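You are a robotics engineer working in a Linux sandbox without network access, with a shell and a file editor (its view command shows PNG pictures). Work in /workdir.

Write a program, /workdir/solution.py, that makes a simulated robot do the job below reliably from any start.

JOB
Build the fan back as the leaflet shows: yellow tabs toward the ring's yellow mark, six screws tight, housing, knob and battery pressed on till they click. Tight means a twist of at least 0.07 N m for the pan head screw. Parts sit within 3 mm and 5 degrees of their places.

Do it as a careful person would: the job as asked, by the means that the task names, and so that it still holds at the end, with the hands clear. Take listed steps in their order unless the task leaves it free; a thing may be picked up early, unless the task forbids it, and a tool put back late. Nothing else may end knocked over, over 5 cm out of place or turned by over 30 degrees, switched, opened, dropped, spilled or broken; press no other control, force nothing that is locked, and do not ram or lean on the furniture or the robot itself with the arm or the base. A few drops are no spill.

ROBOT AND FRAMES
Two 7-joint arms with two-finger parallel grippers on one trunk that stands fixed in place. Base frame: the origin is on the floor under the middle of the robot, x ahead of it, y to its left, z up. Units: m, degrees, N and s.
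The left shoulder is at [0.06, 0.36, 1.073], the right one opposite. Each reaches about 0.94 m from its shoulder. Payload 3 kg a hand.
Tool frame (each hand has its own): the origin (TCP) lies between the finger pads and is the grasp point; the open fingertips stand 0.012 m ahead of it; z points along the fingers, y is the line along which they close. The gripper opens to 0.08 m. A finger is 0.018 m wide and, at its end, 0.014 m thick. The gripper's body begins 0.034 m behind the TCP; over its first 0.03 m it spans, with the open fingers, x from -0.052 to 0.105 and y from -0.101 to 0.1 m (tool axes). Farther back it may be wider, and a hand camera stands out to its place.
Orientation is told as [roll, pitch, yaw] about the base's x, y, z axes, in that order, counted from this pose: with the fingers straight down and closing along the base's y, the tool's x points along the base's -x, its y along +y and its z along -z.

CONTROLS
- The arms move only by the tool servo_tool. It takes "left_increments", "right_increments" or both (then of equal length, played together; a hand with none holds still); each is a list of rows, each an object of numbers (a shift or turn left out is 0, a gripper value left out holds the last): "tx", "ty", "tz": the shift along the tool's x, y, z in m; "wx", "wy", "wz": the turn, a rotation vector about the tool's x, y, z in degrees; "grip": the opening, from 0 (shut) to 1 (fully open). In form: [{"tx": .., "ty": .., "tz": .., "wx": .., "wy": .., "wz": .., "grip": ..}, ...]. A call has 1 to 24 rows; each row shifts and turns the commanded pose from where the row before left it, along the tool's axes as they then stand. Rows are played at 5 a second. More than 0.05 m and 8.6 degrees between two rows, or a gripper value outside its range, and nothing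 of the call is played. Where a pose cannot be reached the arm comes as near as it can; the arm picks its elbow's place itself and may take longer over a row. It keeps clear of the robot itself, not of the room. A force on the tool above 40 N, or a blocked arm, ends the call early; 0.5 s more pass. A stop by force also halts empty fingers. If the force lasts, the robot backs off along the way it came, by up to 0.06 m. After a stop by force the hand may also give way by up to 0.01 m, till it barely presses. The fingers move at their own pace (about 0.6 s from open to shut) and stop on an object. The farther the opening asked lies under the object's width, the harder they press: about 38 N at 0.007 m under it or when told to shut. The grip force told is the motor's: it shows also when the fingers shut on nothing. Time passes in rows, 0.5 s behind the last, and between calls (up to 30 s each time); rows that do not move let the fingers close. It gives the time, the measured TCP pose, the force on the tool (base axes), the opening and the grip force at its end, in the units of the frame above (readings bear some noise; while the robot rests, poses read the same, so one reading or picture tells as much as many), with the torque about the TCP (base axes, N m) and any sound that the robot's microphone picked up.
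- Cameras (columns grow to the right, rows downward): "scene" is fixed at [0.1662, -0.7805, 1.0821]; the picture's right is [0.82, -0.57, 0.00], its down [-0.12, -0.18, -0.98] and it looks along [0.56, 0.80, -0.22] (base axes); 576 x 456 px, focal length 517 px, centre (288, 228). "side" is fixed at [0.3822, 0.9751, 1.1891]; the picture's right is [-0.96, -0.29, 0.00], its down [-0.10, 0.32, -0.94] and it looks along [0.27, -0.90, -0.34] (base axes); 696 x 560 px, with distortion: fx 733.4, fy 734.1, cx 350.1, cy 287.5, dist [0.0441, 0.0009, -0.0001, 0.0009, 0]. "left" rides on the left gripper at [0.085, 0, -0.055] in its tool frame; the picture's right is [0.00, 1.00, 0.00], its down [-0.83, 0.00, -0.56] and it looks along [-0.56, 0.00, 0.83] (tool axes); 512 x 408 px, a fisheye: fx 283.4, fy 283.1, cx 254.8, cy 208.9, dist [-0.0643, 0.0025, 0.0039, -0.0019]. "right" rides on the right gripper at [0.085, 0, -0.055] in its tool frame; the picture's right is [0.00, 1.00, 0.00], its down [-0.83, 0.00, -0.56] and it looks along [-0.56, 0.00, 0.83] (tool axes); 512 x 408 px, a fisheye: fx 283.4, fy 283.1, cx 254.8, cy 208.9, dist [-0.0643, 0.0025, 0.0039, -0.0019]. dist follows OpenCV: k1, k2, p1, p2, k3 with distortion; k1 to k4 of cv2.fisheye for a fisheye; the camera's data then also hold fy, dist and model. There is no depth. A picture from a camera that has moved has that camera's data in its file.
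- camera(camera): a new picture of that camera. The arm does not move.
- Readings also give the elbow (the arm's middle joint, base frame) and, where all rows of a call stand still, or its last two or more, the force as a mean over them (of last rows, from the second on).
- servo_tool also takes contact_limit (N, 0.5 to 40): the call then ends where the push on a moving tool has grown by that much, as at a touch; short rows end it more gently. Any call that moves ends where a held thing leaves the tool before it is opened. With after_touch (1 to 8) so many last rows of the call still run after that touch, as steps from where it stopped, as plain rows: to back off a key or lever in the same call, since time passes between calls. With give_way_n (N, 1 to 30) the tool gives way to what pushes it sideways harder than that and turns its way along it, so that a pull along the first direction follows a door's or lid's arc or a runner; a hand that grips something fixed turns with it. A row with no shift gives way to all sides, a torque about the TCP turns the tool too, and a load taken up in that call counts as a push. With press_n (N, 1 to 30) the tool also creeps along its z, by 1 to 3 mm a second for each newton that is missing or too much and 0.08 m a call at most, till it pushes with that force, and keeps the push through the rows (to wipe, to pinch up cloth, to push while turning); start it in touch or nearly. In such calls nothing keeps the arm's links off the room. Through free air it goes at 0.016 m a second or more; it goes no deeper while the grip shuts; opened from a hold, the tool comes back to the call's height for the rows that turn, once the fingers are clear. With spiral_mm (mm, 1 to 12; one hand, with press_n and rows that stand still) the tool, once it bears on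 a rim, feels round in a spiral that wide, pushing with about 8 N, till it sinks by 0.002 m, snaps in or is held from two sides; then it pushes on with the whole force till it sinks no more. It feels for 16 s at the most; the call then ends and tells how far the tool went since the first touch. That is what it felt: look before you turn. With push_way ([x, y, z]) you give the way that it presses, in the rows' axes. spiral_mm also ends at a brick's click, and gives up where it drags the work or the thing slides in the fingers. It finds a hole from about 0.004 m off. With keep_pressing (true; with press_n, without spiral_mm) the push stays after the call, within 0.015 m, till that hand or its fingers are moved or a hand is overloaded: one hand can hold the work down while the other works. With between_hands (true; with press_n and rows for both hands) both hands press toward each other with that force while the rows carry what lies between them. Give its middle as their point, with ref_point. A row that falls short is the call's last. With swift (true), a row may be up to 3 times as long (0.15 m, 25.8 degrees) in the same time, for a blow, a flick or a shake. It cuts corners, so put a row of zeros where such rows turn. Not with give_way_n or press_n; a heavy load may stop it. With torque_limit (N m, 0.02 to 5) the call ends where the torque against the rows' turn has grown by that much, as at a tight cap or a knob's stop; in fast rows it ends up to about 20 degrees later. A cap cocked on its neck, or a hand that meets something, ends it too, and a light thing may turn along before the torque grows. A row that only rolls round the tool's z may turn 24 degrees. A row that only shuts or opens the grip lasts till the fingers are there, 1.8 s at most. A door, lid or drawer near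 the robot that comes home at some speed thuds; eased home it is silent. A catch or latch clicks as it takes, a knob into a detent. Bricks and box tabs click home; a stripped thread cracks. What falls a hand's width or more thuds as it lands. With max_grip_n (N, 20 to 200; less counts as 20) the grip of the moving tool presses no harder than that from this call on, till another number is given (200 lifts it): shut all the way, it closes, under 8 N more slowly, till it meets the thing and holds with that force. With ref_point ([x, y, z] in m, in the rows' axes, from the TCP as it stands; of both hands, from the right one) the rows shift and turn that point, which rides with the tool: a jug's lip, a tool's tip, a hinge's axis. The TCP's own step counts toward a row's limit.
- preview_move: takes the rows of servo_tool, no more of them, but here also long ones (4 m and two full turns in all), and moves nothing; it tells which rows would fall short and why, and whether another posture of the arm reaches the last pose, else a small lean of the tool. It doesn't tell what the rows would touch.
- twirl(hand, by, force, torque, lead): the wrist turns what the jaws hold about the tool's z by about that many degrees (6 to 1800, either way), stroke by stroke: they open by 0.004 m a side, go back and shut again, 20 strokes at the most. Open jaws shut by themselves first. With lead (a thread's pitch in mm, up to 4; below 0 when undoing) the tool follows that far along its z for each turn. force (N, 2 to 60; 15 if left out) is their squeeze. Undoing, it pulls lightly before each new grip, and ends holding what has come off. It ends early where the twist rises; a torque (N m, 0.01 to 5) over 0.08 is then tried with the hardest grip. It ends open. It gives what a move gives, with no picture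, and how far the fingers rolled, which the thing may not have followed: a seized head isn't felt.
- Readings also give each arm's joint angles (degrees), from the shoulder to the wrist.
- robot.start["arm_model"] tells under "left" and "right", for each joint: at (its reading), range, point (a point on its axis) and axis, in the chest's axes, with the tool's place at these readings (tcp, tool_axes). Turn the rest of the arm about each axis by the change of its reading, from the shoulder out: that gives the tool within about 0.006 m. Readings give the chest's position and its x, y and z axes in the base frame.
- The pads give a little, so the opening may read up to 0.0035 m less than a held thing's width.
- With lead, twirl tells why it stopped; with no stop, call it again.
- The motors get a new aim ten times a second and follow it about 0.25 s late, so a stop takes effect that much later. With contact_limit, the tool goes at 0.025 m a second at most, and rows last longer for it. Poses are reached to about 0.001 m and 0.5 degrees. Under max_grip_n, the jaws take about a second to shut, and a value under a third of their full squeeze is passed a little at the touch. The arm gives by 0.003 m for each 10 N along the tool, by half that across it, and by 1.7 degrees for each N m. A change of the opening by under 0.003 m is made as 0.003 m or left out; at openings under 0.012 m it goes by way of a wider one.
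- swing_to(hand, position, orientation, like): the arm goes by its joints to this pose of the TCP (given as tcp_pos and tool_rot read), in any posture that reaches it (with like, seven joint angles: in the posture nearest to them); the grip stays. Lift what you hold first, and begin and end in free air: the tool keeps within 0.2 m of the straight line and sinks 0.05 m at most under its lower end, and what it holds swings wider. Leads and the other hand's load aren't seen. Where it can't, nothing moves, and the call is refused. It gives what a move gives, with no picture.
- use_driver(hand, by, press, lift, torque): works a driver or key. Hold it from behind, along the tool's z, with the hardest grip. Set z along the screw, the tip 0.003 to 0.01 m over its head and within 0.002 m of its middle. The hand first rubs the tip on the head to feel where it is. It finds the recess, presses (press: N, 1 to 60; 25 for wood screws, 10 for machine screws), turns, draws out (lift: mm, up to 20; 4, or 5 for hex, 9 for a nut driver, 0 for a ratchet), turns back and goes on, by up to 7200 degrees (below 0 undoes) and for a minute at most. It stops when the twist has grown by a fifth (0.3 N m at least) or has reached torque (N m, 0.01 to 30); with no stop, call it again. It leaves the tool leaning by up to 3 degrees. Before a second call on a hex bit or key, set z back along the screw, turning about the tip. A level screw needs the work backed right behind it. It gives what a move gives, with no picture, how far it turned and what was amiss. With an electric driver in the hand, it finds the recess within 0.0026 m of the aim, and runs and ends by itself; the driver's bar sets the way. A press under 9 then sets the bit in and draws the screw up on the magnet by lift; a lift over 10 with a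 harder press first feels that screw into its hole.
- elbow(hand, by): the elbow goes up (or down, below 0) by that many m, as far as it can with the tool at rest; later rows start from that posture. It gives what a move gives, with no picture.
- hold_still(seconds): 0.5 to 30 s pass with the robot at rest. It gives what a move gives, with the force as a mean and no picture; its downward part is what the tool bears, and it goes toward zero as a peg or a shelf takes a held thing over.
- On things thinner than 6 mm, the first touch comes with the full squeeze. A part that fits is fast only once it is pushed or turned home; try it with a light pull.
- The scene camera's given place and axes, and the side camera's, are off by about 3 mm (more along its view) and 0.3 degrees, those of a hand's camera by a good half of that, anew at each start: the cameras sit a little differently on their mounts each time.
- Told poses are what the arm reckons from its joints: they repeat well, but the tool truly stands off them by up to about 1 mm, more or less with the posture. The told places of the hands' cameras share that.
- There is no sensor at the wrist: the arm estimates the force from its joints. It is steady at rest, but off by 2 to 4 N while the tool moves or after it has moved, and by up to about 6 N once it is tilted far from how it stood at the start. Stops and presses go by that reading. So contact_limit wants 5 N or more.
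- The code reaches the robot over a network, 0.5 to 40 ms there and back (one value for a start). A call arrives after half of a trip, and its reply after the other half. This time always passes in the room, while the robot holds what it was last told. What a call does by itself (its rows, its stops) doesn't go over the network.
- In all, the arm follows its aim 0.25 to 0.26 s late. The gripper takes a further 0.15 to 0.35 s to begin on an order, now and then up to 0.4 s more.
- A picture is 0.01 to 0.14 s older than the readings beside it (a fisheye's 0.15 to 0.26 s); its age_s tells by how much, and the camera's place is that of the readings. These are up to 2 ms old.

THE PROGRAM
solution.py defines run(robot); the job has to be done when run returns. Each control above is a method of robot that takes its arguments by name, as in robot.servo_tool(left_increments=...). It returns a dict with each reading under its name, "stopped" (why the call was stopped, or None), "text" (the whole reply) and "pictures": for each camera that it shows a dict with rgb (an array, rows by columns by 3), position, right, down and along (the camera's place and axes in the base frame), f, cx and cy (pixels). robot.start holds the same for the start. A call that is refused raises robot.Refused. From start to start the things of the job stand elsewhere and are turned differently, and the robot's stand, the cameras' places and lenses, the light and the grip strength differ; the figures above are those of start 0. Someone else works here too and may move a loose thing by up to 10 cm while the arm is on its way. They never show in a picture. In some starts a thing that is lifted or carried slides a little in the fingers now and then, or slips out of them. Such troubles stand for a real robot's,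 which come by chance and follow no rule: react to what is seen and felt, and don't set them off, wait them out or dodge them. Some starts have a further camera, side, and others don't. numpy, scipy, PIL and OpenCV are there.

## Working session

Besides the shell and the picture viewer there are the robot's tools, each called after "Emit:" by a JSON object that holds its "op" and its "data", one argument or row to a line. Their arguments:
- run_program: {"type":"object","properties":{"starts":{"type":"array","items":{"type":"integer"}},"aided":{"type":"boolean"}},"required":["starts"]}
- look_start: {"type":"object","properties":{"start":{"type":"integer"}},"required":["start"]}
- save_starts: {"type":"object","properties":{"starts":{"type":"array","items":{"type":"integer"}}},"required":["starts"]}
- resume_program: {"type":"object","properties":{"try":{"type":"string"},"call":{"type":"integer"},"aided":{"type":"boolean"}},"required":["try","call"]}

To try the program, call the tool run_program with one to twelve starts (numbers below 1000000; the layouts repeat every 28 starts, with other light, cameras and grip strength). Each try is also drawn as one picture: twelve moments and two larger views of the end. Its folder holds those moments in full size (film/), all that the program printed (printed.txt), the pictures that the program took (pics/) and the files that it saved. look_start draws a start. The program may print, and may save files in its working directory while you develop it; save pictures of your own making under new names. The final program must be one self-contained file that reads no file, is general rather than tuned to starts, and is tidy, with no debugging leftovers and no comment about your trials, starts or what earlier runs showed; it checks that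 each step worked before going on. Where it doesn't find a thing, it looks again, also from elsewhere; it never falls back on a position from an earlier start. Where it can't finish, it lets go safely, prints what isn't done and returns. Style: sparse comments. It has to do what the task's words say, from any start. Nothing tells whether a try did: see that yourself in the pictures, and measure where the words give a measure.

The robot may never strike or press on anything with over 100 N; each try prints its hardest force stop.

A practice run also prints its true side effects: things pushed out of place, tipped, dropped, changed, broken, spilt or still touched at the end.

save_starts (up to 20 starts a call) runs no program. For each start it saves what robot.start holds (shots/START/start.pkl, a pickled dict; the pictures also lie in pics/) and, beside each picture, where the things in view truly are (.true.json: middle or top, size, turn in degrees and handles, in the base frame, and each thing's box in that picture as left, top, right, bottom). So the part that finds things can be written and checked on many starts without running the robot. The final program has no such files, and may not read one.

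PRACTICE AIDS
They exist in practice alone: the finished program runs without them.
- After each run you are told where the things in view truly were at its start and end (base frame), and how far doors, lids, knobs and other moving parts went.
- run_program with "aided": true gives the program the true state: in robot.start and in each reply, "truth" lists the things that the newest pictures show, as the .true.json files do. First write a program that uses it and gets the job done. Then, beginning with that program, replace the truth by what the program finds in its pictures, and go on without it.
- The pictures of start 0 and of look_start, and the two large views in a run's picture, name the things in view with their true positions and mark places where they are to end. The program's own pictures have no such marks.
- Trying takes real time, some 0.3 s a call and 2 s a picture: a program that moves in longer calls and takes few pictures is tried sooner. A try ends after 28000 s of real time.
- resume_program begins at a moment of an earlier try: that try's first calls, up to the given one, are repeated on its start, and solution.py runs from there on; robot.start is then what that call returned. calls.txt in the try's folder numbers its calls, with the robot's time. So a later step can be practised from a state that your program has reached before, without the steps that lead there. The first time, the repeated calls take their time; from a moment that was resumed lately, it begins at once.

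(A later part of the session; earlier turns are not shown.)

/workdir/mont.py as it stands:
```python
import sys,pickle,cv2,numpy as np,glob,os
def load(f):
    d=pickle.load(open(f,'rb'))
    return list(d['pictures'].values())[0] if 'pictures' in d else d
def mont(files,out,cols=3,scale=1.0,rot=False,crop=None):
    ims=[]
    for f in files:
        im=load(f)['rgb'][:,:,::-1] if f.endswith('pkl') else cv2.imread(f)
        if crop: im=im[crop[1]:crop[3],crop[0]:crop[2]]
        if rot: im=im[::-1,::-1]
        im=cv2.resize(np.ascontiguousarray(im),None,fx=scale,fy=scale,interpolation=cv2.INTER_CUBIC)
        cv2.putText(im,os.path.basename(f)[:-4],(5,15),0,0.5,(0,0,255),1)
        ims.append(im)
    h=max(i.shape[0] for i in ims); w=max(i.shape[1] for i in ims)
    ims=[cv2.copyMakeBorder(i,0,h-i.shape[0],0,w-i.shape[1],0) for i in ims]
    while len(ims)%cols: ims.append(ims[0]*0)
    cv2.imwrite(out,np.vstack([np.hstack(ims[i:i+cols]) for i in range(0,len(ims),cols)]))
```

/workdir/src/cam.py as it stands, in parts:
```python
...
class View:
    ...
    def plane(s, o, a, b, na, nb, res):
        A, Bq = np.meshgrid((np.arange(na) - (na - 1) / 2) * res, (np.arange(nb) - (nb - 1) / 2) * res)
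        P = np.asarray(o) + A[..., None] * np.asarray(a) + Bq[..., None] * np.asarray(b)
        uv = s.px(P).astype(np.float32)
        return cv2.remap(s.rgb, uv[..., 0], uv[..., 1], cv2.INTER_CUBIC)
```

View /workdir/v/a.png

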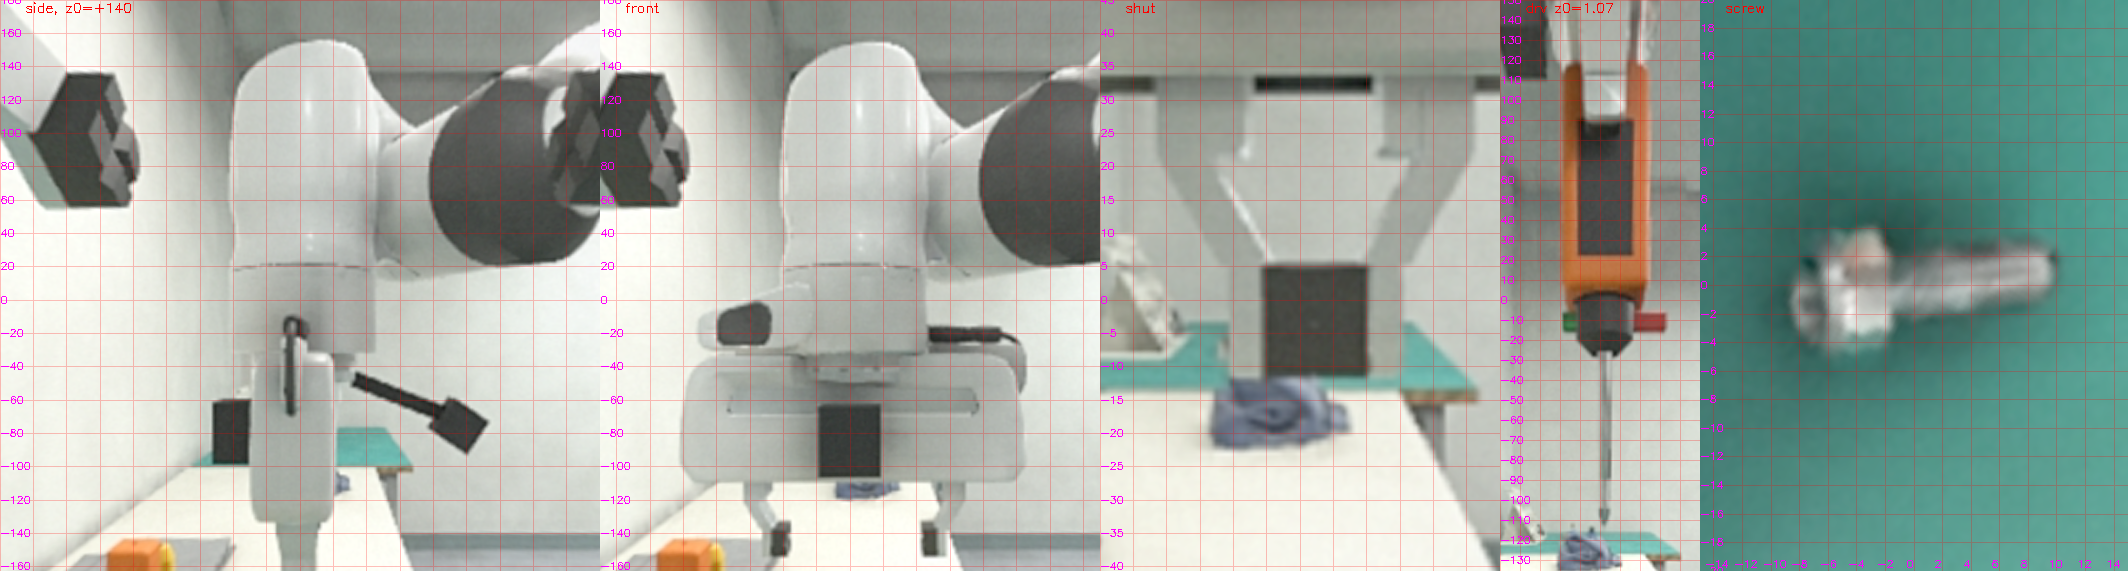

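```bash
cd /workdir
cat > src/base1.py <<'E'
import pickle, time
R0 = np.diag([-1.0, 1.0, -1.0])
UP = np.array([0, 0, 1.0])
def rpy(r=0, p=0, y=0):
    return Rot.from_euler('xyz', [r, p, y], degrees=True).as_matrix() @ R0
def to_rpy(R):
    return Rot.from_matrix(R @ R0).as_euler('xyz', degrees=True)
def rz(a): return Rot.from_euler('z', a, degrees=True).as_matrix()
def mm(x): return np.round(np.array(x) * 1000, 1).tolist()
STD = ('clock', 'left_', 'right_', 'chest', 'left joints', 'right joints')
def extra(o): return ' / '.join(l for l in o['text'].split('\n') if not l.startswith(STD))
class B:
    def __init__(s, robot):
        s.r = robot; s.last = robot.start; s.n = 0
        s.cmd = {h: s.pose(h) for h in ('left', 'right')}
    def pose(s, h):
        return np.array(s.last[h + '_tcp_pos']), rpy(*s.last[h + '_tool_rot'])
    def call(s, name, **k):
        o = getattr(s.r, name)(**k)
        if 'left_tcp_pos' in o: s.last = o
        return o
    def say(s, h, tag=''):
        o = s.last
        print(tag, h[0], 'at', mm(o[h + '_tcp_pos']), 'err', mm(o[h + '_tcp_pos'] - s.cmd[h][0]), o[h + '_tool_rot'], 'F', o[h + '_contact_force'], 'T', o[h + '_wrist_torque'], 'w', mm(o[h + '_width']), 't', o['clock'], extra(o))
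    def path(s, h, poses, grip=None, step=0.045, ang=8.0, show=True, still=0, **k):
        p0, Ra = s.cmd[h]; rows = []
        for p, R in poses:
            p = p0 if p is None else np.array(p, float); R = Ra if R is None else R
            w = Rot.from_matrix(Ra.T @ R).as_rotvec()
            n = int(max(1, np.ceil(np.linalg.norm(p - p0) / step), np.ceil(np.degrees(np.linalg.norm(w)) / ang)))
            for i in range(n):
                t = (Ra @ Rot.from_rotvec(w * i / n).as_matrix()).T @ (p - p0) / n
                d = dict(zip(('tx', 'ty', 'tz', 'wx', 'wy', 'wz'), map(float, [*t, *np.degrees(w / n)])))
                if grip is not None: d['grip'] = grip
                rows.append(d)
            p0, Ra = p, R
        rows += [{'tz': 0.0}] * still
        s.cmd[h] = p0, Ra
        for i in range(0, len(rows), 24):
            o = s.call('servo_tool', **{h + '_increments': rows[i:i + 24]}, **k)
            if o['stopped']: break
        if show or o['stopped']: s.say(h, show if isinstance(show, str) else '')
        if o['stopped'] or 'press_n' in k: s.cmd[h] = s.pose(h)
        return o
    def move(s, h, p=None, R=None, **k): return s.path(h, [(p, R)], **k)
    def by(s, h, d, **k): return s.move(h, s.cmd[h][0] + d, **k)
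    def snap(s, c, name=None):
        o = s.call('camera', camera=c)
        s.n += 1
        pickle.dump({k: v for k, v in o.items()}, open('%s.pkl' % (name or 's%03d_%s' % (s.n, c)), 'wb'))
        s.truth = o.get('truth')
        return View(o['pictures'][c])
    def look(s, h, target, dist, R, name=None):
        cam = np.array([0.085, 0, -0.055]); al = np.array([-0.56, 0, 0.83])
        al = Rot.from_rotvec([0, np.radians(8), 0]).apply(al)
        s.move(h, np.array(target) - R @ (cam + al * dist), R, still=2, show=False)
        return s.snap(h, name)
    def true(s, name, near=None):
        T = [t for t in s.last.get('truth', []) if name in t['name']]
        if near is not None: T = sorted(T, key=lambda t: np.linalg.norm(np.array(t['centre']) - near))[:1]
        print('   TRUE', [(t['name'][-12:], t['centre'], t.get('yaw'), t.get('tilt'), t.get('pivot'), t.get('now')) for t in T])
        return T
CIRC = np.stack([np.cos(np.arange(16) * np.pi / 8), np.sin(np.arange(16) * np.pi / 8)], 1)
def screw_solids(neck, a):
    u = np.cross(a, [0.3, 0.1, 1.0]); u /= np.linalg.norm(u); ring = CIRC @ np.array([u, np.cross(a, u)])
    f = lambda L: np.concatenate([neck + s * a + r * ring for s, r in L])
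    return [f([(0, .0041), (-.004, .0041), (-.006, .0027)]), f([(0, .0019), (.012, .0019)])]
def lying(x, y, h):
    c, s = np.cos(np.radians(h)), np.sin(np.radians(h))
    a = np.array([c * .982, s * .982, -.189])
    return np.array([x, y, .7541]), a
def fit_screw(v, P):
    from scipy.optimize import minimize
    n, res = 161, 0.00025; o = np.array([P[0], P[1], .753])
    im = v.plane(o, [1, 0, 0], [0, 1, 0], n, n, res).astype(np.float32) + 3
    q = im[..., 0] / (im[..., 1] + im[..., 2]) * 2; q0 = np.median(q)
    m = np.clip((q - q0) / (0.9 - q0), 0, 1)
    jj, ii = np.nonzero(m > .5); c = o[:2] + (np.array([ii.mean(), jj.mean()]) - n // 2) * res
    def cost(x):
        t = np.zeros((n, n), np.uint8)
        for S in screw_solids(*lying(c[0] + x[0] * .001, c[1] + x[1] * .001, x[2] * 10)):
            g = v.p + (S - v.p) * ((o[2] - v.p[2]) / (S[:, 2] - v.p[2]))[:, None]
            cv2.fillConvexPoly(t, cv2.convexHull(np.round((((g - o)[:, :2]) / res + n // 2) * 16).astype(np.int32)), 255, cv2.LINE_AA, 4)
        t = cv2.GaussianBlur(t.astype(np.float32), (0, 0), 1.5)
        return -np.corrcoef(t.ravel(), m.ravel())[0, 1]
    x = min(([0, 0, h] for h in np.arange(0, 36, 1.5)), key=cost)
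    r = minimize(cost, x, method='Nelder-Mead', options=dict(initial_simplex=np.vstack([x, x + np.eye(3) * .7]), xatol=.02, fatol=1e-4))
    print('screw fit', r.fun, mm(c + r.x[:2] * .001), r.x[2] * 10)
    return c[0] + r.x[0] * .001, c[1] + r.x[1] * .001, r.x[2] * 10
def dark(v, P, rad=0.006, res=0.0002):
    P = np.array(P, float)
    for it in range(3):
        n = int(2 * rad / res) | 1
        im = v.plane(P, [1, 0, 0], [0, 1, 0], n, n, res).astype(float).mean(2)
        g = cv2.GaussianBlur(im, (0, 0), 5)
        j, i = np.unravel_index(g.argmin(), g.shape)
        bg = np.median(im); m = (im < (bg + g.min()) / 2).astype(np.uint8)
        _, lab = cv2.connectedComponents(m); m = lab == lab[j, i]
        jj, ii = np.nonzero(m)
        P = P + np.array([ii.mean() - (n - 1) / 2, jj.mean() - (n - 1) / 2, 0]) * res
    return P
def wrap(a, m=360): return (a + m / 2) % m - m / 2
E
cat src/cam.py src/base1.py > solution.py; cat >> solution.py <<'E'
def run(robot):
    b = B(robot); h = 'right'
    b.move('left', [0.45, 0.2, 1.0], rpy(0, -40, -90), show=False)
    b.move(h, [0.45, -0.286, 0.9], rpy(), grip=0.35, show=False)
    v = b.look(h, [.398, -.286, .753], .11, rpy(0, 10, 0))
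    x, y, hd = fit_screw(v, [.398, -.286]); hd = wrap(hd)
    b.move(h, [x, y, .82], rpy(0, 0, hd), show=False)
    b.move(h, [x, y, .77])
    b.move(h, [x, y, .755], step=.002, contact_limit=6, show='touch')
    b.by(h, [0, 0, .001])
    b.move(h, grip=0, show='shut')
    b.by(h, [0, 0, .03], show=False)
    b.move(h, [.40, -.27, .79], rpy(0, 0, 0), still=2, show=False); b.snap(h, 'held0'); b.true('pan', b.cmd[h][0])
    b.move(h, [.40, -.27, .7635], step=.01)
    b.move(h, grip=.3, show=False)
    b.by(h, [0, 0, .03], show=False)
    R = rpy(0, 45, 180)
    o = b.call('swing_to', hand=h, position=[.38, -.27, .95], orientation=[0, 45, 180]); b.say(h, 'swing'); b.cmd[h] = b.pose(h); print(o['right_joint angles'])
    b.move(h, [.375, -.27, .785], R, still=2)
    v = b.snap(h, 'pre'); x, y, hd = fit_screw(v, [.40, -.27]); b.true('pan', b.cmd[h][0])
    neck, a = lying(x, y, hd); R = rpy(0, 45, 180 + hd); u = rz(hd)[:, 0]
    A = np.array([x, y, .75]) - u * .0036
    p = A - R @ [-.009, 0, .012]
    b.move(h, p + UP * .006, R)
    b.move(h, p - UP * .004, step=.001, contact_limit=6, show='touch'); print('nominal', mm(p))
    b.by(h, [0, 0, .0005])
    b.snap(h, 'open')
    b.move(h, grip=0, show='shut')
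    pg, Rg = b.pose(h); tip = Rg.T @ (neck + a * .012 - pg); ax = Rg.T @ a; print('tip', mm(tip), ax)
    b.snap(h, 'shut')
    b.by(h, [0, 0, .03], still=2); b.snap(h, 'held1'); b.true('pan', b.cmd[h][0])
    b.by(h, [0, 0, .15], show=False)
    o = b.call('swing_to', hand=h, position=[.51, -.18, .95], orientation=[0, -34, 45]); b.say(h, 'swing'); b.cmd[h] = b.pose(h); print(o['right_joint angles'])
    b.look('left', [.52, -.17, .93], .17, rpy(0, -50, -60), 'side1')
    b.true('pan', b.cmd[h][0])
    print(mm(b.pose(h)[0] + b.pose(h)[1] @ (tip - ax * .009)))
    R = rpy(0, -34, 45); H = np.array([.51, -.215, .77])
    b.look('left', [.52, -.17, .93], .25, rpy(0, -50, -60))
    b.move(h, H + UP * .06 - R @ tip, R, still=2); v = b.snap(h, 'hole'); print(mm(dark(v, H)))
E
```

```text
(no output)
```

Emit:
{"op": "run_program", "data": {
  "starts": [17],
  "aided": true
}}

```text
start 17: the program ran to its end; ended at 44 s after 34 calls; force stops 0; side effects: fb screw6 is still touched; picture: runs/005_start17/film.png
truly, at the start (base frame, m): domed wire guard middle [0.524, 0.42, 0.787], turned 9.0 degrees; short carry handle middle [0.63, -0.156, 0.773], turned -131.0 degrees; pan head screw middle [0.601, -0.239, 0.754], turned 30.0 degrees; pan head screw middle [0.488, -0.253, 0.754], turned -35.0 degrees; pan head screw middle [0.461, -0.345, 0.754], turned -91.0 degrees; pan head screw middle [0.74, -0.038, 0.753], turned 5.0 degrees; pan head screw middle [0.728, -0.139, 0.754], turned -19.0 degrees; pan head screw middle [0.398, -0.286, 0.753], turned -108.0 degrees; control housing middle [0.566, -0.35, 0.766], turned -106.0 degrees; ribbed speed knob middle [0.373, -0.328, 0.758], turned 162.0 degrees; small battery middle [0.439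, -0.162, 0.772], turned 81.0 degrees; electric cross screwdriver middle [0.679, -0.283, 0.909], turned -90.0 degrees; cross screwdriver middle [0.68, -0.366, 0.851], turned -90.0 degrees; way bar (green end pushed in: it drives in; red: o middle [0.674, -0.283, 0.858], slid to 0.005 (shut -0.005, open 0.005); rim ring middle [0.555, 0.05, 0.778], turned -90.0 degrees; electric cross screwdriver shaft middle [0.68, -0.283, 0.805], turned to -0.0 degrees (shut 0.0, open 360.0)
truly, at the end (base frame, m): domed wire guard middle [0.524, 0.42, 0.787], turned 9.0 degrees; short carry handle middle [0.63, -0.156, 0.773], turned -131.0 degrees; pan head screw middle [0.601, -0.239, 0.754], turned 30.0 degrees; pan head screw middle [0.488, -0.253, 0.754], turned -35.0 degrees; pan head screw middle [0.74, -0.038, 0.753], turned 5.0 degrees; pan head screw middle [0.728, -0.139, 0.754], turned -19.0 degrees; pan head screw middle [0.509, -0.215, 0.839], turned -155.0 degrees; control housing middle [0.566, -0.35, 0.766], turned -106.0 degrees; ribbed speed knob middle [0.373, -0.328, 0.758], turned 162.0 degrees; small battery middle [0.439, -0.162, 0.772], turned 81.0 degrees; way bar (green end pushed in: it drives in; red: o middle [0.674, -0.283, 0.858], slid to 0.005 (shut -0.005, open 0.005); electric cross screwdriver shaft middle [0.68, -0.283, 0.805], turned to -0.0 degrees (shut 0.0, open 360.0); electric cross screwdriver middle [0.679, -0.283, 0.909], turned -90.0 degrees; cross screwdriver middle [0.68, -0.366, 0.851], turned -90.0 degrees; rim ring middle [0.555, 0.05, 0.778], turned -90.0 degrees; leaflet middle [0.888, -0.017, 0.883], turned -86.0 degrees
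truly, parts that move: way bar (green end pushed in: it drives in; red: o slides from -5 (shut) to 5 (open) mm: 5 at the start, 5 to 5 on the way, 5 at the end; electric cross screwdriver shaft turns from 0 (shut) to 360 (open) degrees: -0 at the start, -0 to -0 on the way, -0 at the end
, -51.4] F [1.4, 1.4, 0.4] T [-0.1, 0.16, 0.05] w 28.3 t 11.0 stopped in row 6 (right hand): the force on the tool changed by as much as was asked; the commanded pose now lies on the row's line, as far along as the tool got
 r at [396.2, -284.6, 763.3] err [-1.0, -0.4, -0.3] [-0.1, 0.0, -51.4] F [1.5, 1.9, -0.9] T [-0.17, 0.13, 0.0] w 28.3 t 11.7 
shut r at [396.7, -284.2, 763.4] err [-0.5, 0.0, -0.2] [-0.1, 0.0, -51.4] F [1.0, 1.8, -0.6] T [-0.11, 0.04, -0.03] w 7.8 t 12.9 
   TRUE [('n head screw', [0.402, -0.271, 0.78], -63.0, 81, None, None)]
 r at [399.9, -270.4, 763.3] err [-0.1, -0.4, -0.2] [0.0, -0.3, -0.4] F [3.0, 1.6, 1.1] T [-0.11, 0.19, 0.08] w 7.8 t 17.1 
swing r at [379.7, -269.9, 950.2] err [-20.3, 0.1, 156.7] [-0.1, 45.0, 179.9] F [1.8, 2.5, 0.1] T [-0.03, -0.06, -0.03] w 23.8 t 22.5 
[5.5, -29.3, 3.7, 169.6, -135.2, 6.9, -37.0]
 r at [374.9, -270.4, 784.2] err [-0.1, -0.4, -0.8] [-0.2, 45.0, 179.7] F [2.6, 1.6, -0.7] T [-0.07, -0.1, -0.02] w 23.8 t 24.2 
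screw fit -0.6177494249923909 [400.0, -270.0] -3.1008352417441043
   TRUE [('n head screw', [0.402, -0.271, 0.753], -58.0, 80, None, None)]
 r at [394.6, -270.3, 770.1] err [0.3, -0.6, -0.7] [-0.2, 45.0, 176.9] F [1.4, -0.1, -0.6] T [0.09, -0.19, 0.03] w 23.8 t 25.1 
touch r at [394.0, -270.4, 765.3] err [-0.3, -0.7, 4.5] [-0.2, 45.0, 177.0] F [0.0, 1.1, 2.1] T [0.0, 0.0, 0.05] w 23.8 t 27.4 stopped in row 9 (right hand): the force on the tool changed by as much as was asked; the commanded pose now lies on the row's line, as far along as the tool got
nominal [394.3, -269.7, 764.8]
 r at [394.1, -270.5, 765.3] err [0.1, -0.1, -0.5] [-0.2, 45.0, 177.0] F [0.1, 1.2, 1.8] T [0.0, -0.01, 0.05] w 23.8 t 28.1 
shut r at [394.5, -270.2, 765.4] err [0.5, 0.2, -0.4] [-0.2, 45.0, 177.0] F [0.8, 0.9, 1.7] T [0.08, -0.08, 0.08] w 7.8 t 29.3 
tip [2.6, -0.4, 21.8] [0.5607346  0.00461855 0.82800989]
 r at [394.6, -270.1, 795.3] err [0.6, 0.3, -0.5] [-0.2, 45.0, 177.0] F [3.1, 2.1, 1.2] T [-0.04, 0.01, -0.14] w 7.8 t 30.4 
   TRUE [('n head screw', [0.402, -0.27, 0.784], -66.0, 80, None, None)]
swing r at [510.1, -180.5, 950.3] err [116.1, 89.9, 4.5] [0.2, -34.1, 45.2] F [1.7, 0.1, 1.6] T [0.08, -0.01, 0.17] w 7.8 t 38.5 
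[99.1, -58.5, -92.2, 148.1, -92.4, 31.0, 30.7]
   TRUE [('n head screw', [0.518, -0.18, 0.938], -152.0, 0, None, None)]
[518.4, -179.7, 937.6]
 r at [502.7, -221.4, 849.0] err [0.0, 0.4, -0.6] [-0.1, -33.9, 44.6] F [2.7, 0.7, 1.3] T [0.0, 0.13, 0.14] w 7.8 t 43.7 
[510.6, -215.8, 770.0]
```

```bash
cd /workdir && head -3 runs/005_start17/printed.txt | cut -c1-200; python3 -c "
from mont import *
r='runs/005_start17/'
mont([r+x+'.pkl' for x in 'held0 pre open shut held1 side1 hole'.split()],'v/a.png',4,2,True,(136,170,376,380))
"
cat src/cam.py src/base1.py > solution.py; cat >> solution.py <<'E'
def run(robot):
    b = B(robot); h = 'right'
    tip = np.array([2.6, -0.4, 21.8]) / 1000
    R = rpy(0, -34, 45); H = np.array([.51, -.215, .77])
    way = list(R.T @ -UP)
    b.look('left', H, .2, rpy(0, -30, -110))
    for off in [(0, 0), (.0007, 0), (0, .0007), (-.0007, 0), (0, -.0007), (.0015, 0)]:
        p = H + [*off, 0] - R @ tip
        b.move(h, p + UP * .003, R, show=False)
        b.move(h, p - UP * .003, R, step=.0007, contact_limit=5, show=False)
        P, Q = b.pose(h); print('off', off, 'tip', mm(P + Q @ tip - H), b.last['right_contact_force'])
        b.by(h, UP * .007, show=False)
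    b.snap(h, 'a'); b.true('pan', H)
    p = H + [.0015, .001, 0] - R @ tip
    b.move(h, p + UP * .001, R)
    o = b.call('servo_tool', right_increments=[{'tz': 0.}] * 5, press_n=5, spiral_mm=4, push_way=way); b.say(h, 'spiral'); b.cmd[h] = b.pose(h)
    P, Q = b.pose(h); print('tip', mm(P + Q @ tip - H))
    b.snap(h, 'b'); b.snap('left', 'bl'); b.true('pan', H)
    b.move(h, grip=.2)
    b.by(h, UP * .03, still=2, show=False); b.snap(h, 'c'); b.snap('left', 'cl'); b.true('pan', H)
E
```

```text
screw fit -0.8979049118860368 [396.3, -284.4] 308.4926728466793
 r at [396.1, -284.6, 769.5] err [-0.2, -0.2, -0.5] [-0.1, 0.0, -51.5] F [2.8, 1.5, 0.9] T [-0.03, 0.09, 0.04] w 28.3 t 9.3 
touch r at [397.2, -284.2, 762.6] err [0.9, 0.2, 7.6] [-0.1, 0.0, -51.4] F [1.4, 1.4, 0.4] T [-0.1, 0.16, 0.05] w 28.3 t 11.0 stopped in row 6 (right hand): the force on the tool changed by as much as
```

View /workdir/v/a.png

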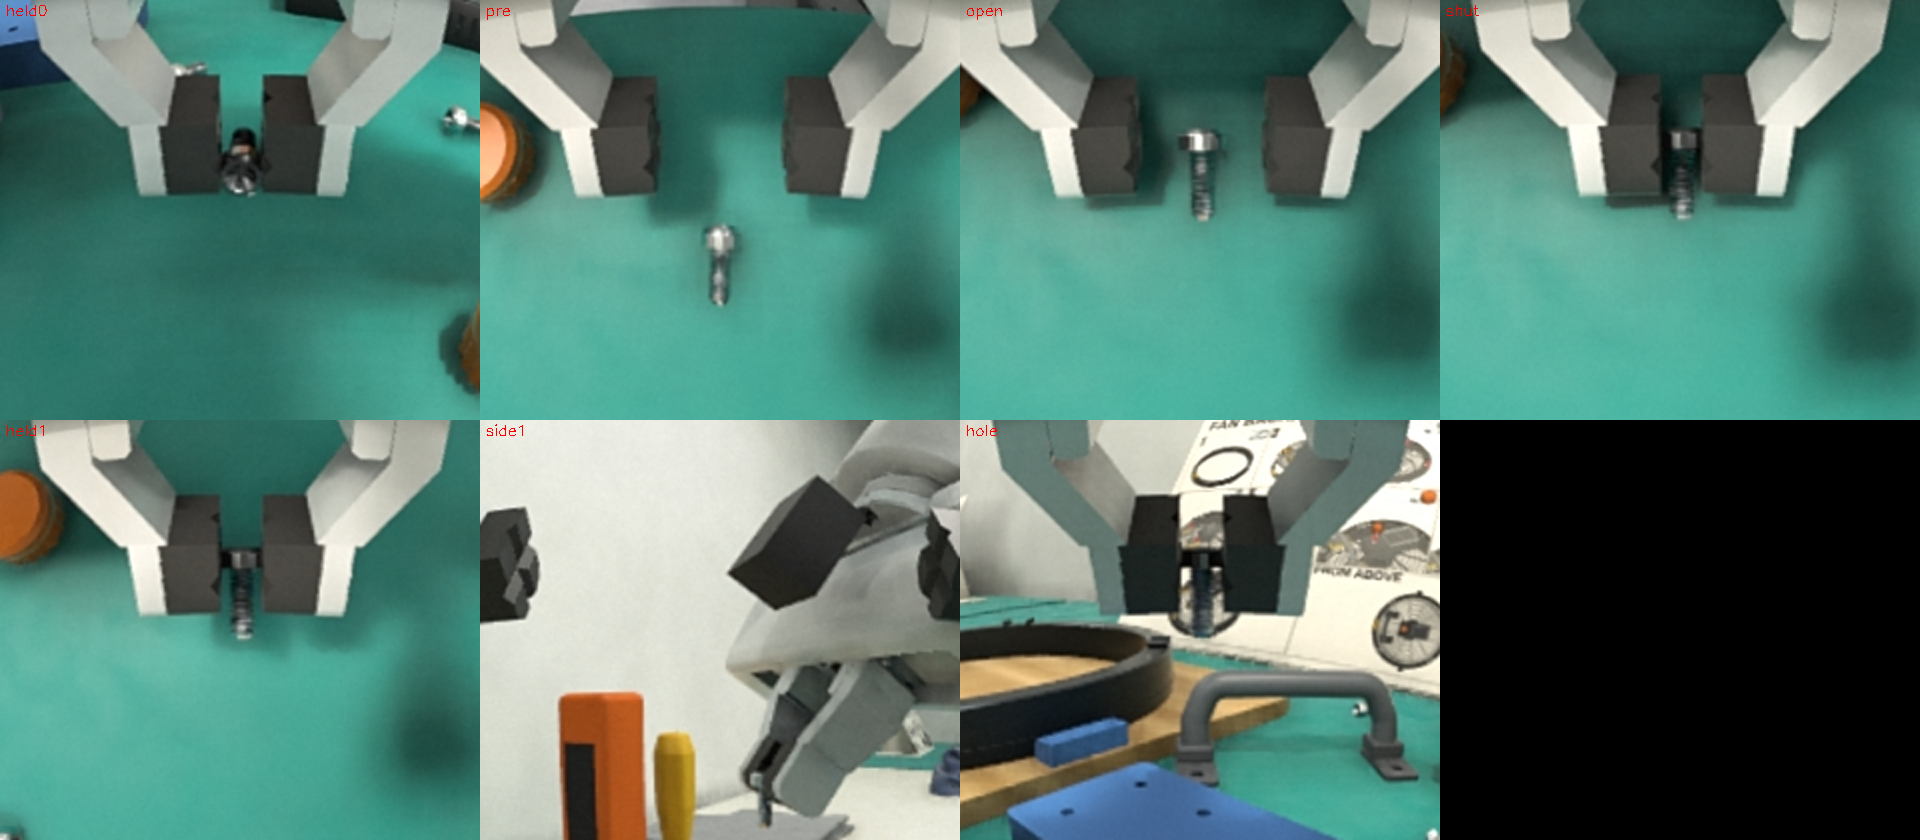

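Emit:
{"op": "resume_program", "data": {
  "try": "005_start17",
  "call": 34,
  "aided": true
}}

```text
start 17: the program ran to its end; ended at 80 s after 29 calls; force stops 0; side effects: none; picture: runs/006_start17/film.png
truly, at the start (base frame, m): domed wire guard middle [0.524, 0.42, 0.787], turned 9.0 degrees; short carry handle middle [0.63, -0.156, 0.773], turned -131.0 degrees; pan head screw middle [0.601, -0.239, 0.754], turned 30.0 degrees; pan head screw middle [0.488, -0.253, 0.754], turned -35.0 degrees; pan head screw middle [0.461, -0.345, 0.754], turned -91.0 degrees; pan head screw middle [0.74, -0.038, 0.753], turned 5.0 degrees; pan head screw middle [0.728, -0.139, 0.754], turned -19.0 degrees; pan head screw middle [0.398, -0.286, 0.753], turned -108.0 degrees; control housing middle [0.566, -0.35, 0.766], turned -106.0 degrees; ribbed speed knob middle [0.373, -0.328, 0.758], turned 162.0 degrees; small battery middle [0.439, -0.162, 0.772], turned 81.0 degrees; electric cross screwdriver middle [0.679, -0.283, 0.909], turned -90.0 degrees; cross screwdriver middle [0.68, -0.366, 0.851], turned -90.0 degrees; way bar (green end pushed in: it drives in; red: o middle [0.674, -0.283, 0.858], slid to 0.005 (shut -0.005, open 0.005); rim ring middle [0.555, 0.05, 0.778], turned -90.0 degrees; electric cross screwdriver shaft middle [0.68, -0.283, 0.805], turned to -0.0 degrees (shut 0.0, open 360.0)
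truly, at the end (base frame, m): domed wire guard middle [0.524, 0.42, 0.787], turned 9.0 degrees; short carry handle middle [0.63, -0.156, 0.773], turned -131.0 degrees; pan head screw middle [0.601, -0.239, 0.754], turned 30.0 degrees; pan head screw middle [0.488, -0.253, 0.754], turned -35.0 degrees; pan head screw middle [0.74, -0.038, 0.753], turned 5.0 degrees; pan head screw middle [0.728, -0.139, 0.754], turned -19.0 degrees; pan head screw middle [0.51, -0.215, 0.771], turned -159.0 degrees; control housing middle [0.566, -0.35, 0.766], turned -106.0 degrees; ribbed speed knob middle [0.373, -0.328, 0.758], turned 162.0 degrees; small battery middle [0.439, -0.162, 0.772], turned 81.0 degrees; way bar (green end pushed in: it drives in; red: o middle [0.674, -0.283, 0.858], slid to 0.005 (shut -0.005, open 0.005); electric cross screwdriver shaft middle [0.68, -0.283, 0.805], turned to -0.0 degrees (shut 0.0, open 360.0); electric cross screwdriver middle [0.679, -0.283, 0.909], turned -90.0 degrees; rim ring middle [0.555, 0.05, 0.778], turned -90.0 degrees; cross screwdriver middle [0.68, -0.366, 0.851], turned -90.0 degrees; leaflet middle [0.888, -0.017, 0.883], turned -86.0 degrees
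truly, parts that move: way bar (green end pushed in: it drives in; red: o slides from -5 (shut) to 5 (open) mm: 5 at the start, 5 to 5 on the way, 5 at the end; electric cross screwdriver shaft turns from 0 (shut) to 360 (open) degrees: -0 at the start, -0 to -0 on the way, -0 at the end
 r at [501.9, -222.0, 789.1] err [-0.7, -0.2, 2.6] [-0.1, -33.9, 45.1] F [1.3, 2.1, 0.6] T [-0.12, -0.03, 0.1] w 7.8 t 49.6 stopped in row 9 (right hand): the force on the tool changed by as much as was asked; the commanded pose now lies on the row's line, as far along as the tool got
off (0, 0) tip [-0.7, -0.2, -0.4] [1.3, 2.1, 0.6]
off (0.0007, 0) tip [0.5, 0.2, -3.8] [2.2, 1.4, 1.1]
off (0, 0.0007) tip [0.3, -0.0, -4.0] [3.0, 1.7, 0.4]
 r at [502.1, -221.6, 789.0] err [0.2, 0.2, 2.5] [-0.1, -33.9, 45.1] F [2.3, 1.5, 0.1] T [-0.04, 0.16, 0.14] w 7.8 t 60.5 stopped in row 7 (right hand): the force on the tool changed by as much as was asked; the commanded pose now lies on the row's line, as far along as the tool got
off (-0.0007, 0) tip [-0.5, 0.2, -0.5] [2.3, 1.5, 0.1]
 r at [502.9, -222.4, 789.1] err [0.3, 0.1, 2.6] [-0.1, -33.9, 45.1] F [2.6, 3.7, 1.4] T [-0.27, 0.21, -0.01] w 7.8 t 64.3 stopped in row 9 (right hand): the force on the tool changed by as much as was asked; the commanded pose now lies on the row's line, as far along as the tool got
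off (0, -0.0007) tip [0.3, -0.6, -0.4] [2.6, 3.7, 1.4]
off (0.0015, 0) tip [1.1, 0.1, -3.7] [0.8, 4.6, 1.7]
   TRUE [('n head screw', [0.51, -0.215, 0.783], -154.0, 1, None, None)]
 r at [504.2, -221.4, 789.9] err [0.1, -0.6, -0.6] [-0.1, -34.3, 45.0] F [1.2, 2.2, 2.2] T [-0.17, 0.1, 0.01] w 7.8 t 69.7 
spiral r at [502.0, -222.8, 785.2] err [-2.1, -2.0, -5.3] [0.0, -34.6, 45.5] F [1.3, 1.5, 0.9] T [-0.05, 0.07, 0.06] w 7.8 t 76.8 the right tool went since the first touch: [-0.0022, -0.0015, -0.0038] / stopped in row 5 (right hand): it sank and bears again, or is held from two sides; the commanded pose is now the measured one
tip [-0.5, -0.8, -4.2]
   TRUE [('n head screw', [0.509, -0.215, 0.775], -153.0, 7, None, None)]
 r at [502.0, -222.8, 785.2] err [0.0, 0.0, 0.0] [0.0, -34.6, 45.5] F [1.2, 1.4, 0.7] T [-0.05, 0.07, 0.05] w 15.8 t 78.3 
   TRUE [('n head screw', [0.51, -0.215, 0.771], -159.0, 0, None, None)]
```

```bash
cd /workdir && tail -2 runs/006_start17/calls.txt
cat src/cam.py src/base1.py > solution.py; cat >> solution.py <<'E'
def run(robot):
    b = B(robot); h = 'right'
    H = np.array([.51, -.215, .78])
    b.move('left', [0.45, 0.2, 1.0], rpy(0, -40, -90), show=False)
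    b.by(h, UP * .2, show=False)
    b.move(h, [.6, -.283, 1.03], rpy(), grip=1, show=False)
    b.move(h, [0.679, -0.283, 1.03], show=False)
    b.move(h, [0.679, -0.283, 0.95], step=0.02, show=False)
    b.move(h, grip=0)
    L = b.pose(h)[0][2] - .756
    b.by(h, UP * .1, step=.02, show=False)
    b.move(h, H + UP * (L + .08), show=False)
    b.move(h, H + UP * (L + .005), step=.02)
    b.look('left', H + UP * .02, .2, rpy(0, -40, -100), 'a'); b.true('pan', H); b.true('shaft')
    o = b.call('use_driver', hand=h, by=90, press=5, lift=18); b.say(h, 'use'); b.cmd[h] = b.pose(h)
    b.snap('left', 'b'); b.true('pan', H); b.true('shaft')
    b.by(h, UP * .05, show=False)
    G = np.array([.555 - .0919, .05 - .0919, .789])
    b.look('left', G + UP * .02, .2, rpy(0, -40, -100))
    b.move(h, G + UP * (L + .05), rpy(), show=False)
    b.move(h, G + UP * (L + .02), step=.02)
    b.snap('left', 'c'); b.true('pan', G); b.true('shaft')
    o = b.call('use_driver', hand=h, by=7200, press=12, lift=15); b.say(h, 'use'); b.cmd[h] = b.pose(h)
    b.snap('left', 'd'); b.true('pan', G); b.true('shaft')
E
```

```text
62 79.5 s camera
63 79.5 s camera
```

Emit:
{"op": "resume_program", "data": {
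  "try": "006_start17",
  "call": 63,
  "aided": true
}}

```text
start 17: the program ran to its end; ended at 228 s after 21 calls; force stops 1, the hardest at 50 N; side effects: fb drivers power is still touched; picture: runs/007_start17/film.png
truly, at the start (base frame, m): domed wire guard middle [0.524, 0.42, 0.787], turned 9.0 degrees; short carry handle middle [0.63, -0.156, 0.773], turned -131.0 degrees; pan head screw middle [0.601, -0.239, 0.754], turned 30.0 degrees; pan head screw middle [0.488, -0.253, 0.754], turned -35.0 degrees; pan head screw middle [0.461, -0.345, 0.754], turned -91.0 degrees; pan head screw middle [0.74, -0.038, 0.753], turned 5.0 degrees; pan head screw middle [0.728, -0.139, 0.754], turned -19.0 degrees; pan head screw middle [0.398, -0.286, 0.753], turned -108.0 degrees; control housing middle [0.566, -0.35, 0.766], turned -106.0 degrees; ribbed speed knob middle [0.373, -0.328, 0.758], turned 162.0 degrees; small battery middle [0.439, -0.162, 0.772], turned 81.0 degrees; electric cross screwdriver middle [0.679, -0.283, 0.909], turned -90.0 degrees; cross screwdriver middle [0.68, -0.366, 0.851], turned -90.0 degrees; way bar (green end pushed in: it drives in; red: o middle [0.674, -0.283, 0.858], slid to 0.005 (shut -0.005, open 0.005); rim ring middle [0.555, 0.05, 0.778], turned -90.0 degrees; electric cross screwdriver shaft middle [0.68, -0.283, 0.805], turned to -0.0 degrees (shut 0.0, open 360.0)
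truly, at the end (base frame, m): domed wire guard middle [0.524, 0.42, 0.787], turned 9.0 degrees; short carry handle middle [0.63, -0.156, 0.773], turned -131.0 degrees; pan head screw middle [0.601, -0.239, 0.754], turned 30.0 degrees; pan head screw middle [0.488, -0.253, 0.754], turned -35.0 degrees; pan head screw middle [0.461, -0.345, 0.754], turned -91.0 degrees; pan head screw middle [0.74, -0.038, 0.753], turned 5.0 degrees; pan head screw middle [0.728, -0.139, 0.754], turned -19.0 degrees; pan head screw middle [0.51, -0.215, 0.771], turned 13.0 degrees; control housing middle [0.566, -0.35, 0.766], turned -106.0 degrees; ribbed speed knob middle [0.373, -0.328, 0.758], turned 162.0 degrees; small battery middle [0.439, -0.162, 0.772], turned 81.0 degrees; electric cross screwdriver middle [0.466, -0.057, 0.917], turned -96.0 degrees; way bar (green end pushed in: it drives in; red: o middle [0.461, -0.056, 0.866], slid to 0.005 (shut -0.005, open 0.005); electric cross screwdriver shaft middle [0.466, -0.057, 0.813], turned to -2909.4 degrees (shut 0.0, open 360.0); rim ring middle [0.557, 0.051, 0.778], turned -90.0 degrees; cross screwdriver middle [0.68, -0.366, 0.851], turned -90.0 degrees
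truly, parts that move: way bar (green end pushed in: it drives in; red: o slides from -5 (shut) to 5 (open) mm: 5 at the start, 5 to 5 on the way, 5 at the end; electric cross screwdriver shaft turns from 0 (shut) to 360 (open) degrees: -0 at the start, -2909.4 to -0 on the way, -2909.4 at the end
 r at [679.3, -282.7, 950.8] err [0.3, 0.3, 0.8] [-0.1, 0.1, 0.2] F [0.2, 1.6, 1.4] T [-0.2, 0.02, 0.02] w 41.9 t 92.3 
 r at [510.4, -214.9, 980.0] err [0.4, 0.1, 0.2] [0.1, -0.1, 0.2] F [-2.1, 3.4, -1.5] T [-0.28, -0.36, 0.07] w 41.9 t 96.9 
   TRUE [('n head screw', [0.51, -0.215, 0.771], -159.0, 0, None, None)]
   TRUE [('driver shaft', [0.511, -0.215, 0.835], None, None, [0.511, -0.215, 0.786], -0.0)]
use r at [509.0, -215.5, 1011.3] err [-1.0, -0.5, 31.5] [0.1, -0.1, -65.9] F [2.3, 1.8, -4.0] T [-0.18, 0.06, -0.16] w 41.9 t 195.2 turned: 0.0 / stopped: nothing hangs on the bit
   TRUE [('n head screw', [0.51, -0.215, 0.771], 13.0, 0, None, None)]
   TRUE [('driver shaft', [0.509, -0.216, 0.865], None, None, [0.51, -0.217, 0.816], -554.9)]
 r at [468.5, -53.8, 984.0] err [5.4, -11.9, -19.8] [-0.8, 0.0, -5.7] F [0.3, -0.1, -1.8] T [-0.07, 0.11, -0.15] w 41.9 t 201.0 stops so far: 1, the hardest at 50 N / stopped in row 2 (right hand): the force on the tool passed its limit at 50 N (the readings are from after the stop); the commanded pose is now the measured one
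   TRUE [('n head screw', [0.51, -0.215, 0.771], 13.0, 0, None, None)]
   TRUE [('driver shaft', [0.467, -0.056, 0.839], None, None, [0.467, -0.057, 0.79], -624.6)]
use r at [466.5, -56.7, 957.5] err [-2.0, -2.9, -26.5] [-0.1, -0.4, -5.7] F [0.6, 1.9, -2.2] T [-0.3, -0.04, -0.07] w 41.9 t 228.0 stops so far: 1, the hardest at 50 N / turned: 0.0 / stopped: it turns freely and follows no thread
   TRUE [('n head screw', [0.51, -0.215, 0.771], 13.0, 0, None, None)]
   TRUE [('driver shaft', [0.466, -0.057, 0.813], None, None, [0.465, -0.057, 0.764], -2909.4)]
```

```bash
cd /workdir && ls runs/007_start17/film; tail -22 runs/007_start17/calls.txt | tr '\n' ';'; python3 -c "
from mont import *
r='runs/007_start17/'
mont([r+x+'.pkl' for x in 'a b c'.split()]+sorted(glob.glob(r+'film/*'))[9:10],'v/a.png',4,1,True)
"
```

```text
00_44s.png
01_50s.png
02_55s.png
03_61s.png
04_66s.png
05_77s.png
06_88s.png
07_94s.png
08_99s.png
09_195s.png
10_228s.png
11_228s.png
63 79.5 s camera;64 82.0 s servo_tool;65 84.2 s servo_tool;66 86.4 s servo_tool;67 88.0 s servo_tool;68 89.6 s servo_tool;69 92.3 s servo_tool;70 94.1 s servo_tool;71 95.6 s servo_tool;72 96.9 s servo_tool;73 99.4 s servo_tool;74 99.5 s camera;75 195.2 s use_driver;76 195.2 s camera;77 196.0 s servo_tool;78 197.7 s servo_tool;79 197.7 s camera;80 200.0 s servo_tool;81 201.0 s servo_tool;82 201.1 s camera;83 228.0 s use_driver;84 228.0 s camera;
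```

View /workdir/v/a.png

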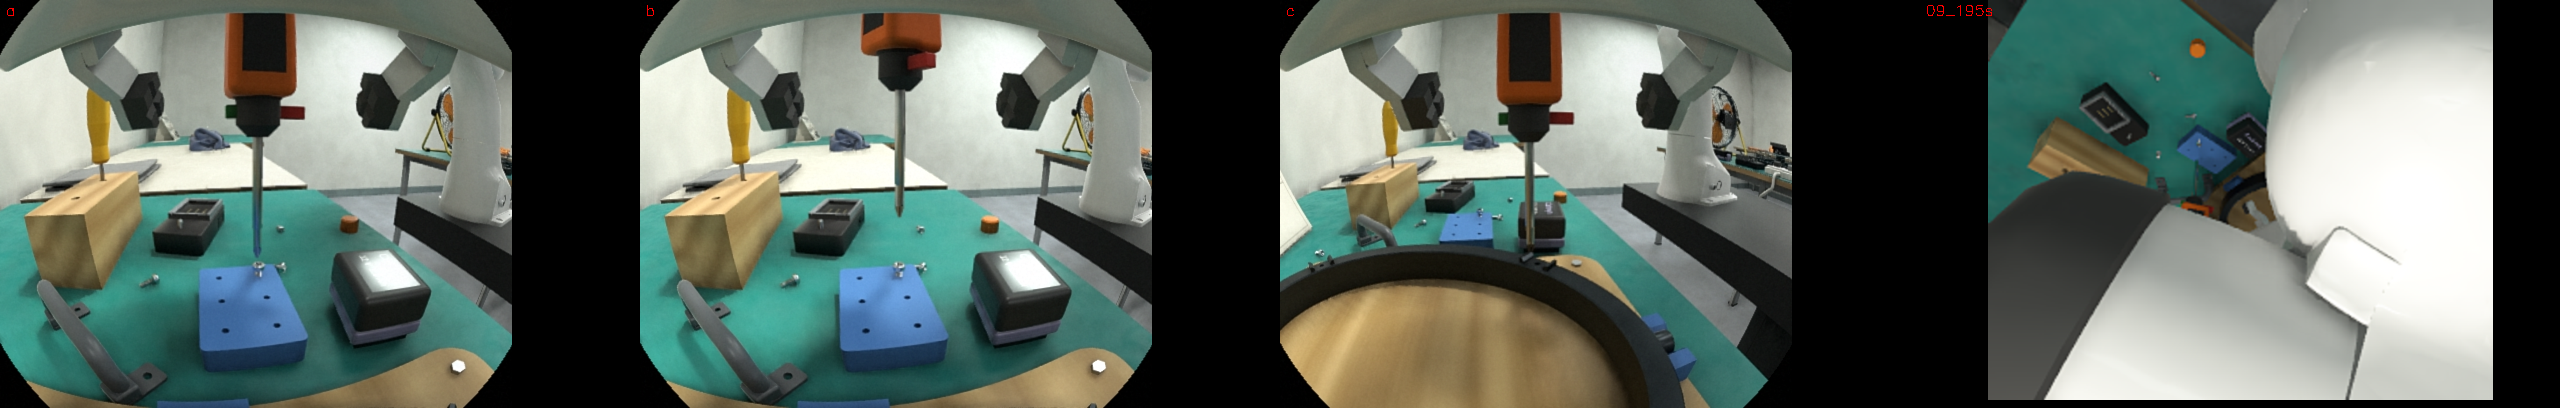

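```bash
cd /workdir && python3 - <<'E'
s=open('src/base1.py').read()
s=s.replace("if show or o['stopped']: s.say","if show or o['stopped'] or 'short' in o['text']: s.say")
s=s.replace("if o['stopped'] or 'press_n' in k: s.cmd","if o['stopped'] or 'short' in o['text'] or 'press_n' in k: s.cmd")
s=s.replace("def extra(o): return ' / '.join(l for l in o['text'].split('\\n') if not l.startswith(STD))","def extra(o): return ' / '.join(l for l in o['text'].split('\\n') if not l.startswith(STD)).replace(\"the force on the tool changed by as much as was asked; the commanded pose now lies on the row's line, as far along as the tool got\", 'TOUCH')")
s+='''
def st(b, h, H, tag=''):
    T = b.last['truth']; S = min([t for t in T if 'pan' in t['name']], key=lambda t: np.linalg.norm(np.array(t['centre']) - H)); D = [t for t in T if 'shaft' in t['name']][0]
    o = b.last
    print(tag, 't', o['clock'], 'tcp', mm(o[h + '_tcp_pos'] - H), 'F', o[h + '_contact_force'], 'bit', mm(D['pivot'] - H), D['axis'][:2], D['now'], 'screw', mm(S['centre'] - H), S['yaw'], S['tilt'], extra(o))
'''
open('src/base1.py','w').write(s)
E
cat src/cam.py src/base1.py > solution.py; cat >> solution.py <<'E'
def run(robot):
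    b = B(robot); h = 'right'
    H = np.array([.51, -.215, .78])
    b.by(h, [-.001, 0, -.003], show=False); st(b, h, H)
    for i in range(11):
        b.by(h, [0, 0, -.001], show=False); st(b, h, H, i)
    b.snap('left', 'a')
    for i in range(3):
        b.call('hold_still', seconds=1); st(b, h, H, 'hold')
    for i in range(8):
        b.by(h, [0, 0, .002], show=False); st(b, h, H, 'up')
    b.by(h, [0, 0, .01], show=False); st(b, h, H, 'up')
    b.snap('left', 'b')
E
```

```text
(no output)
```

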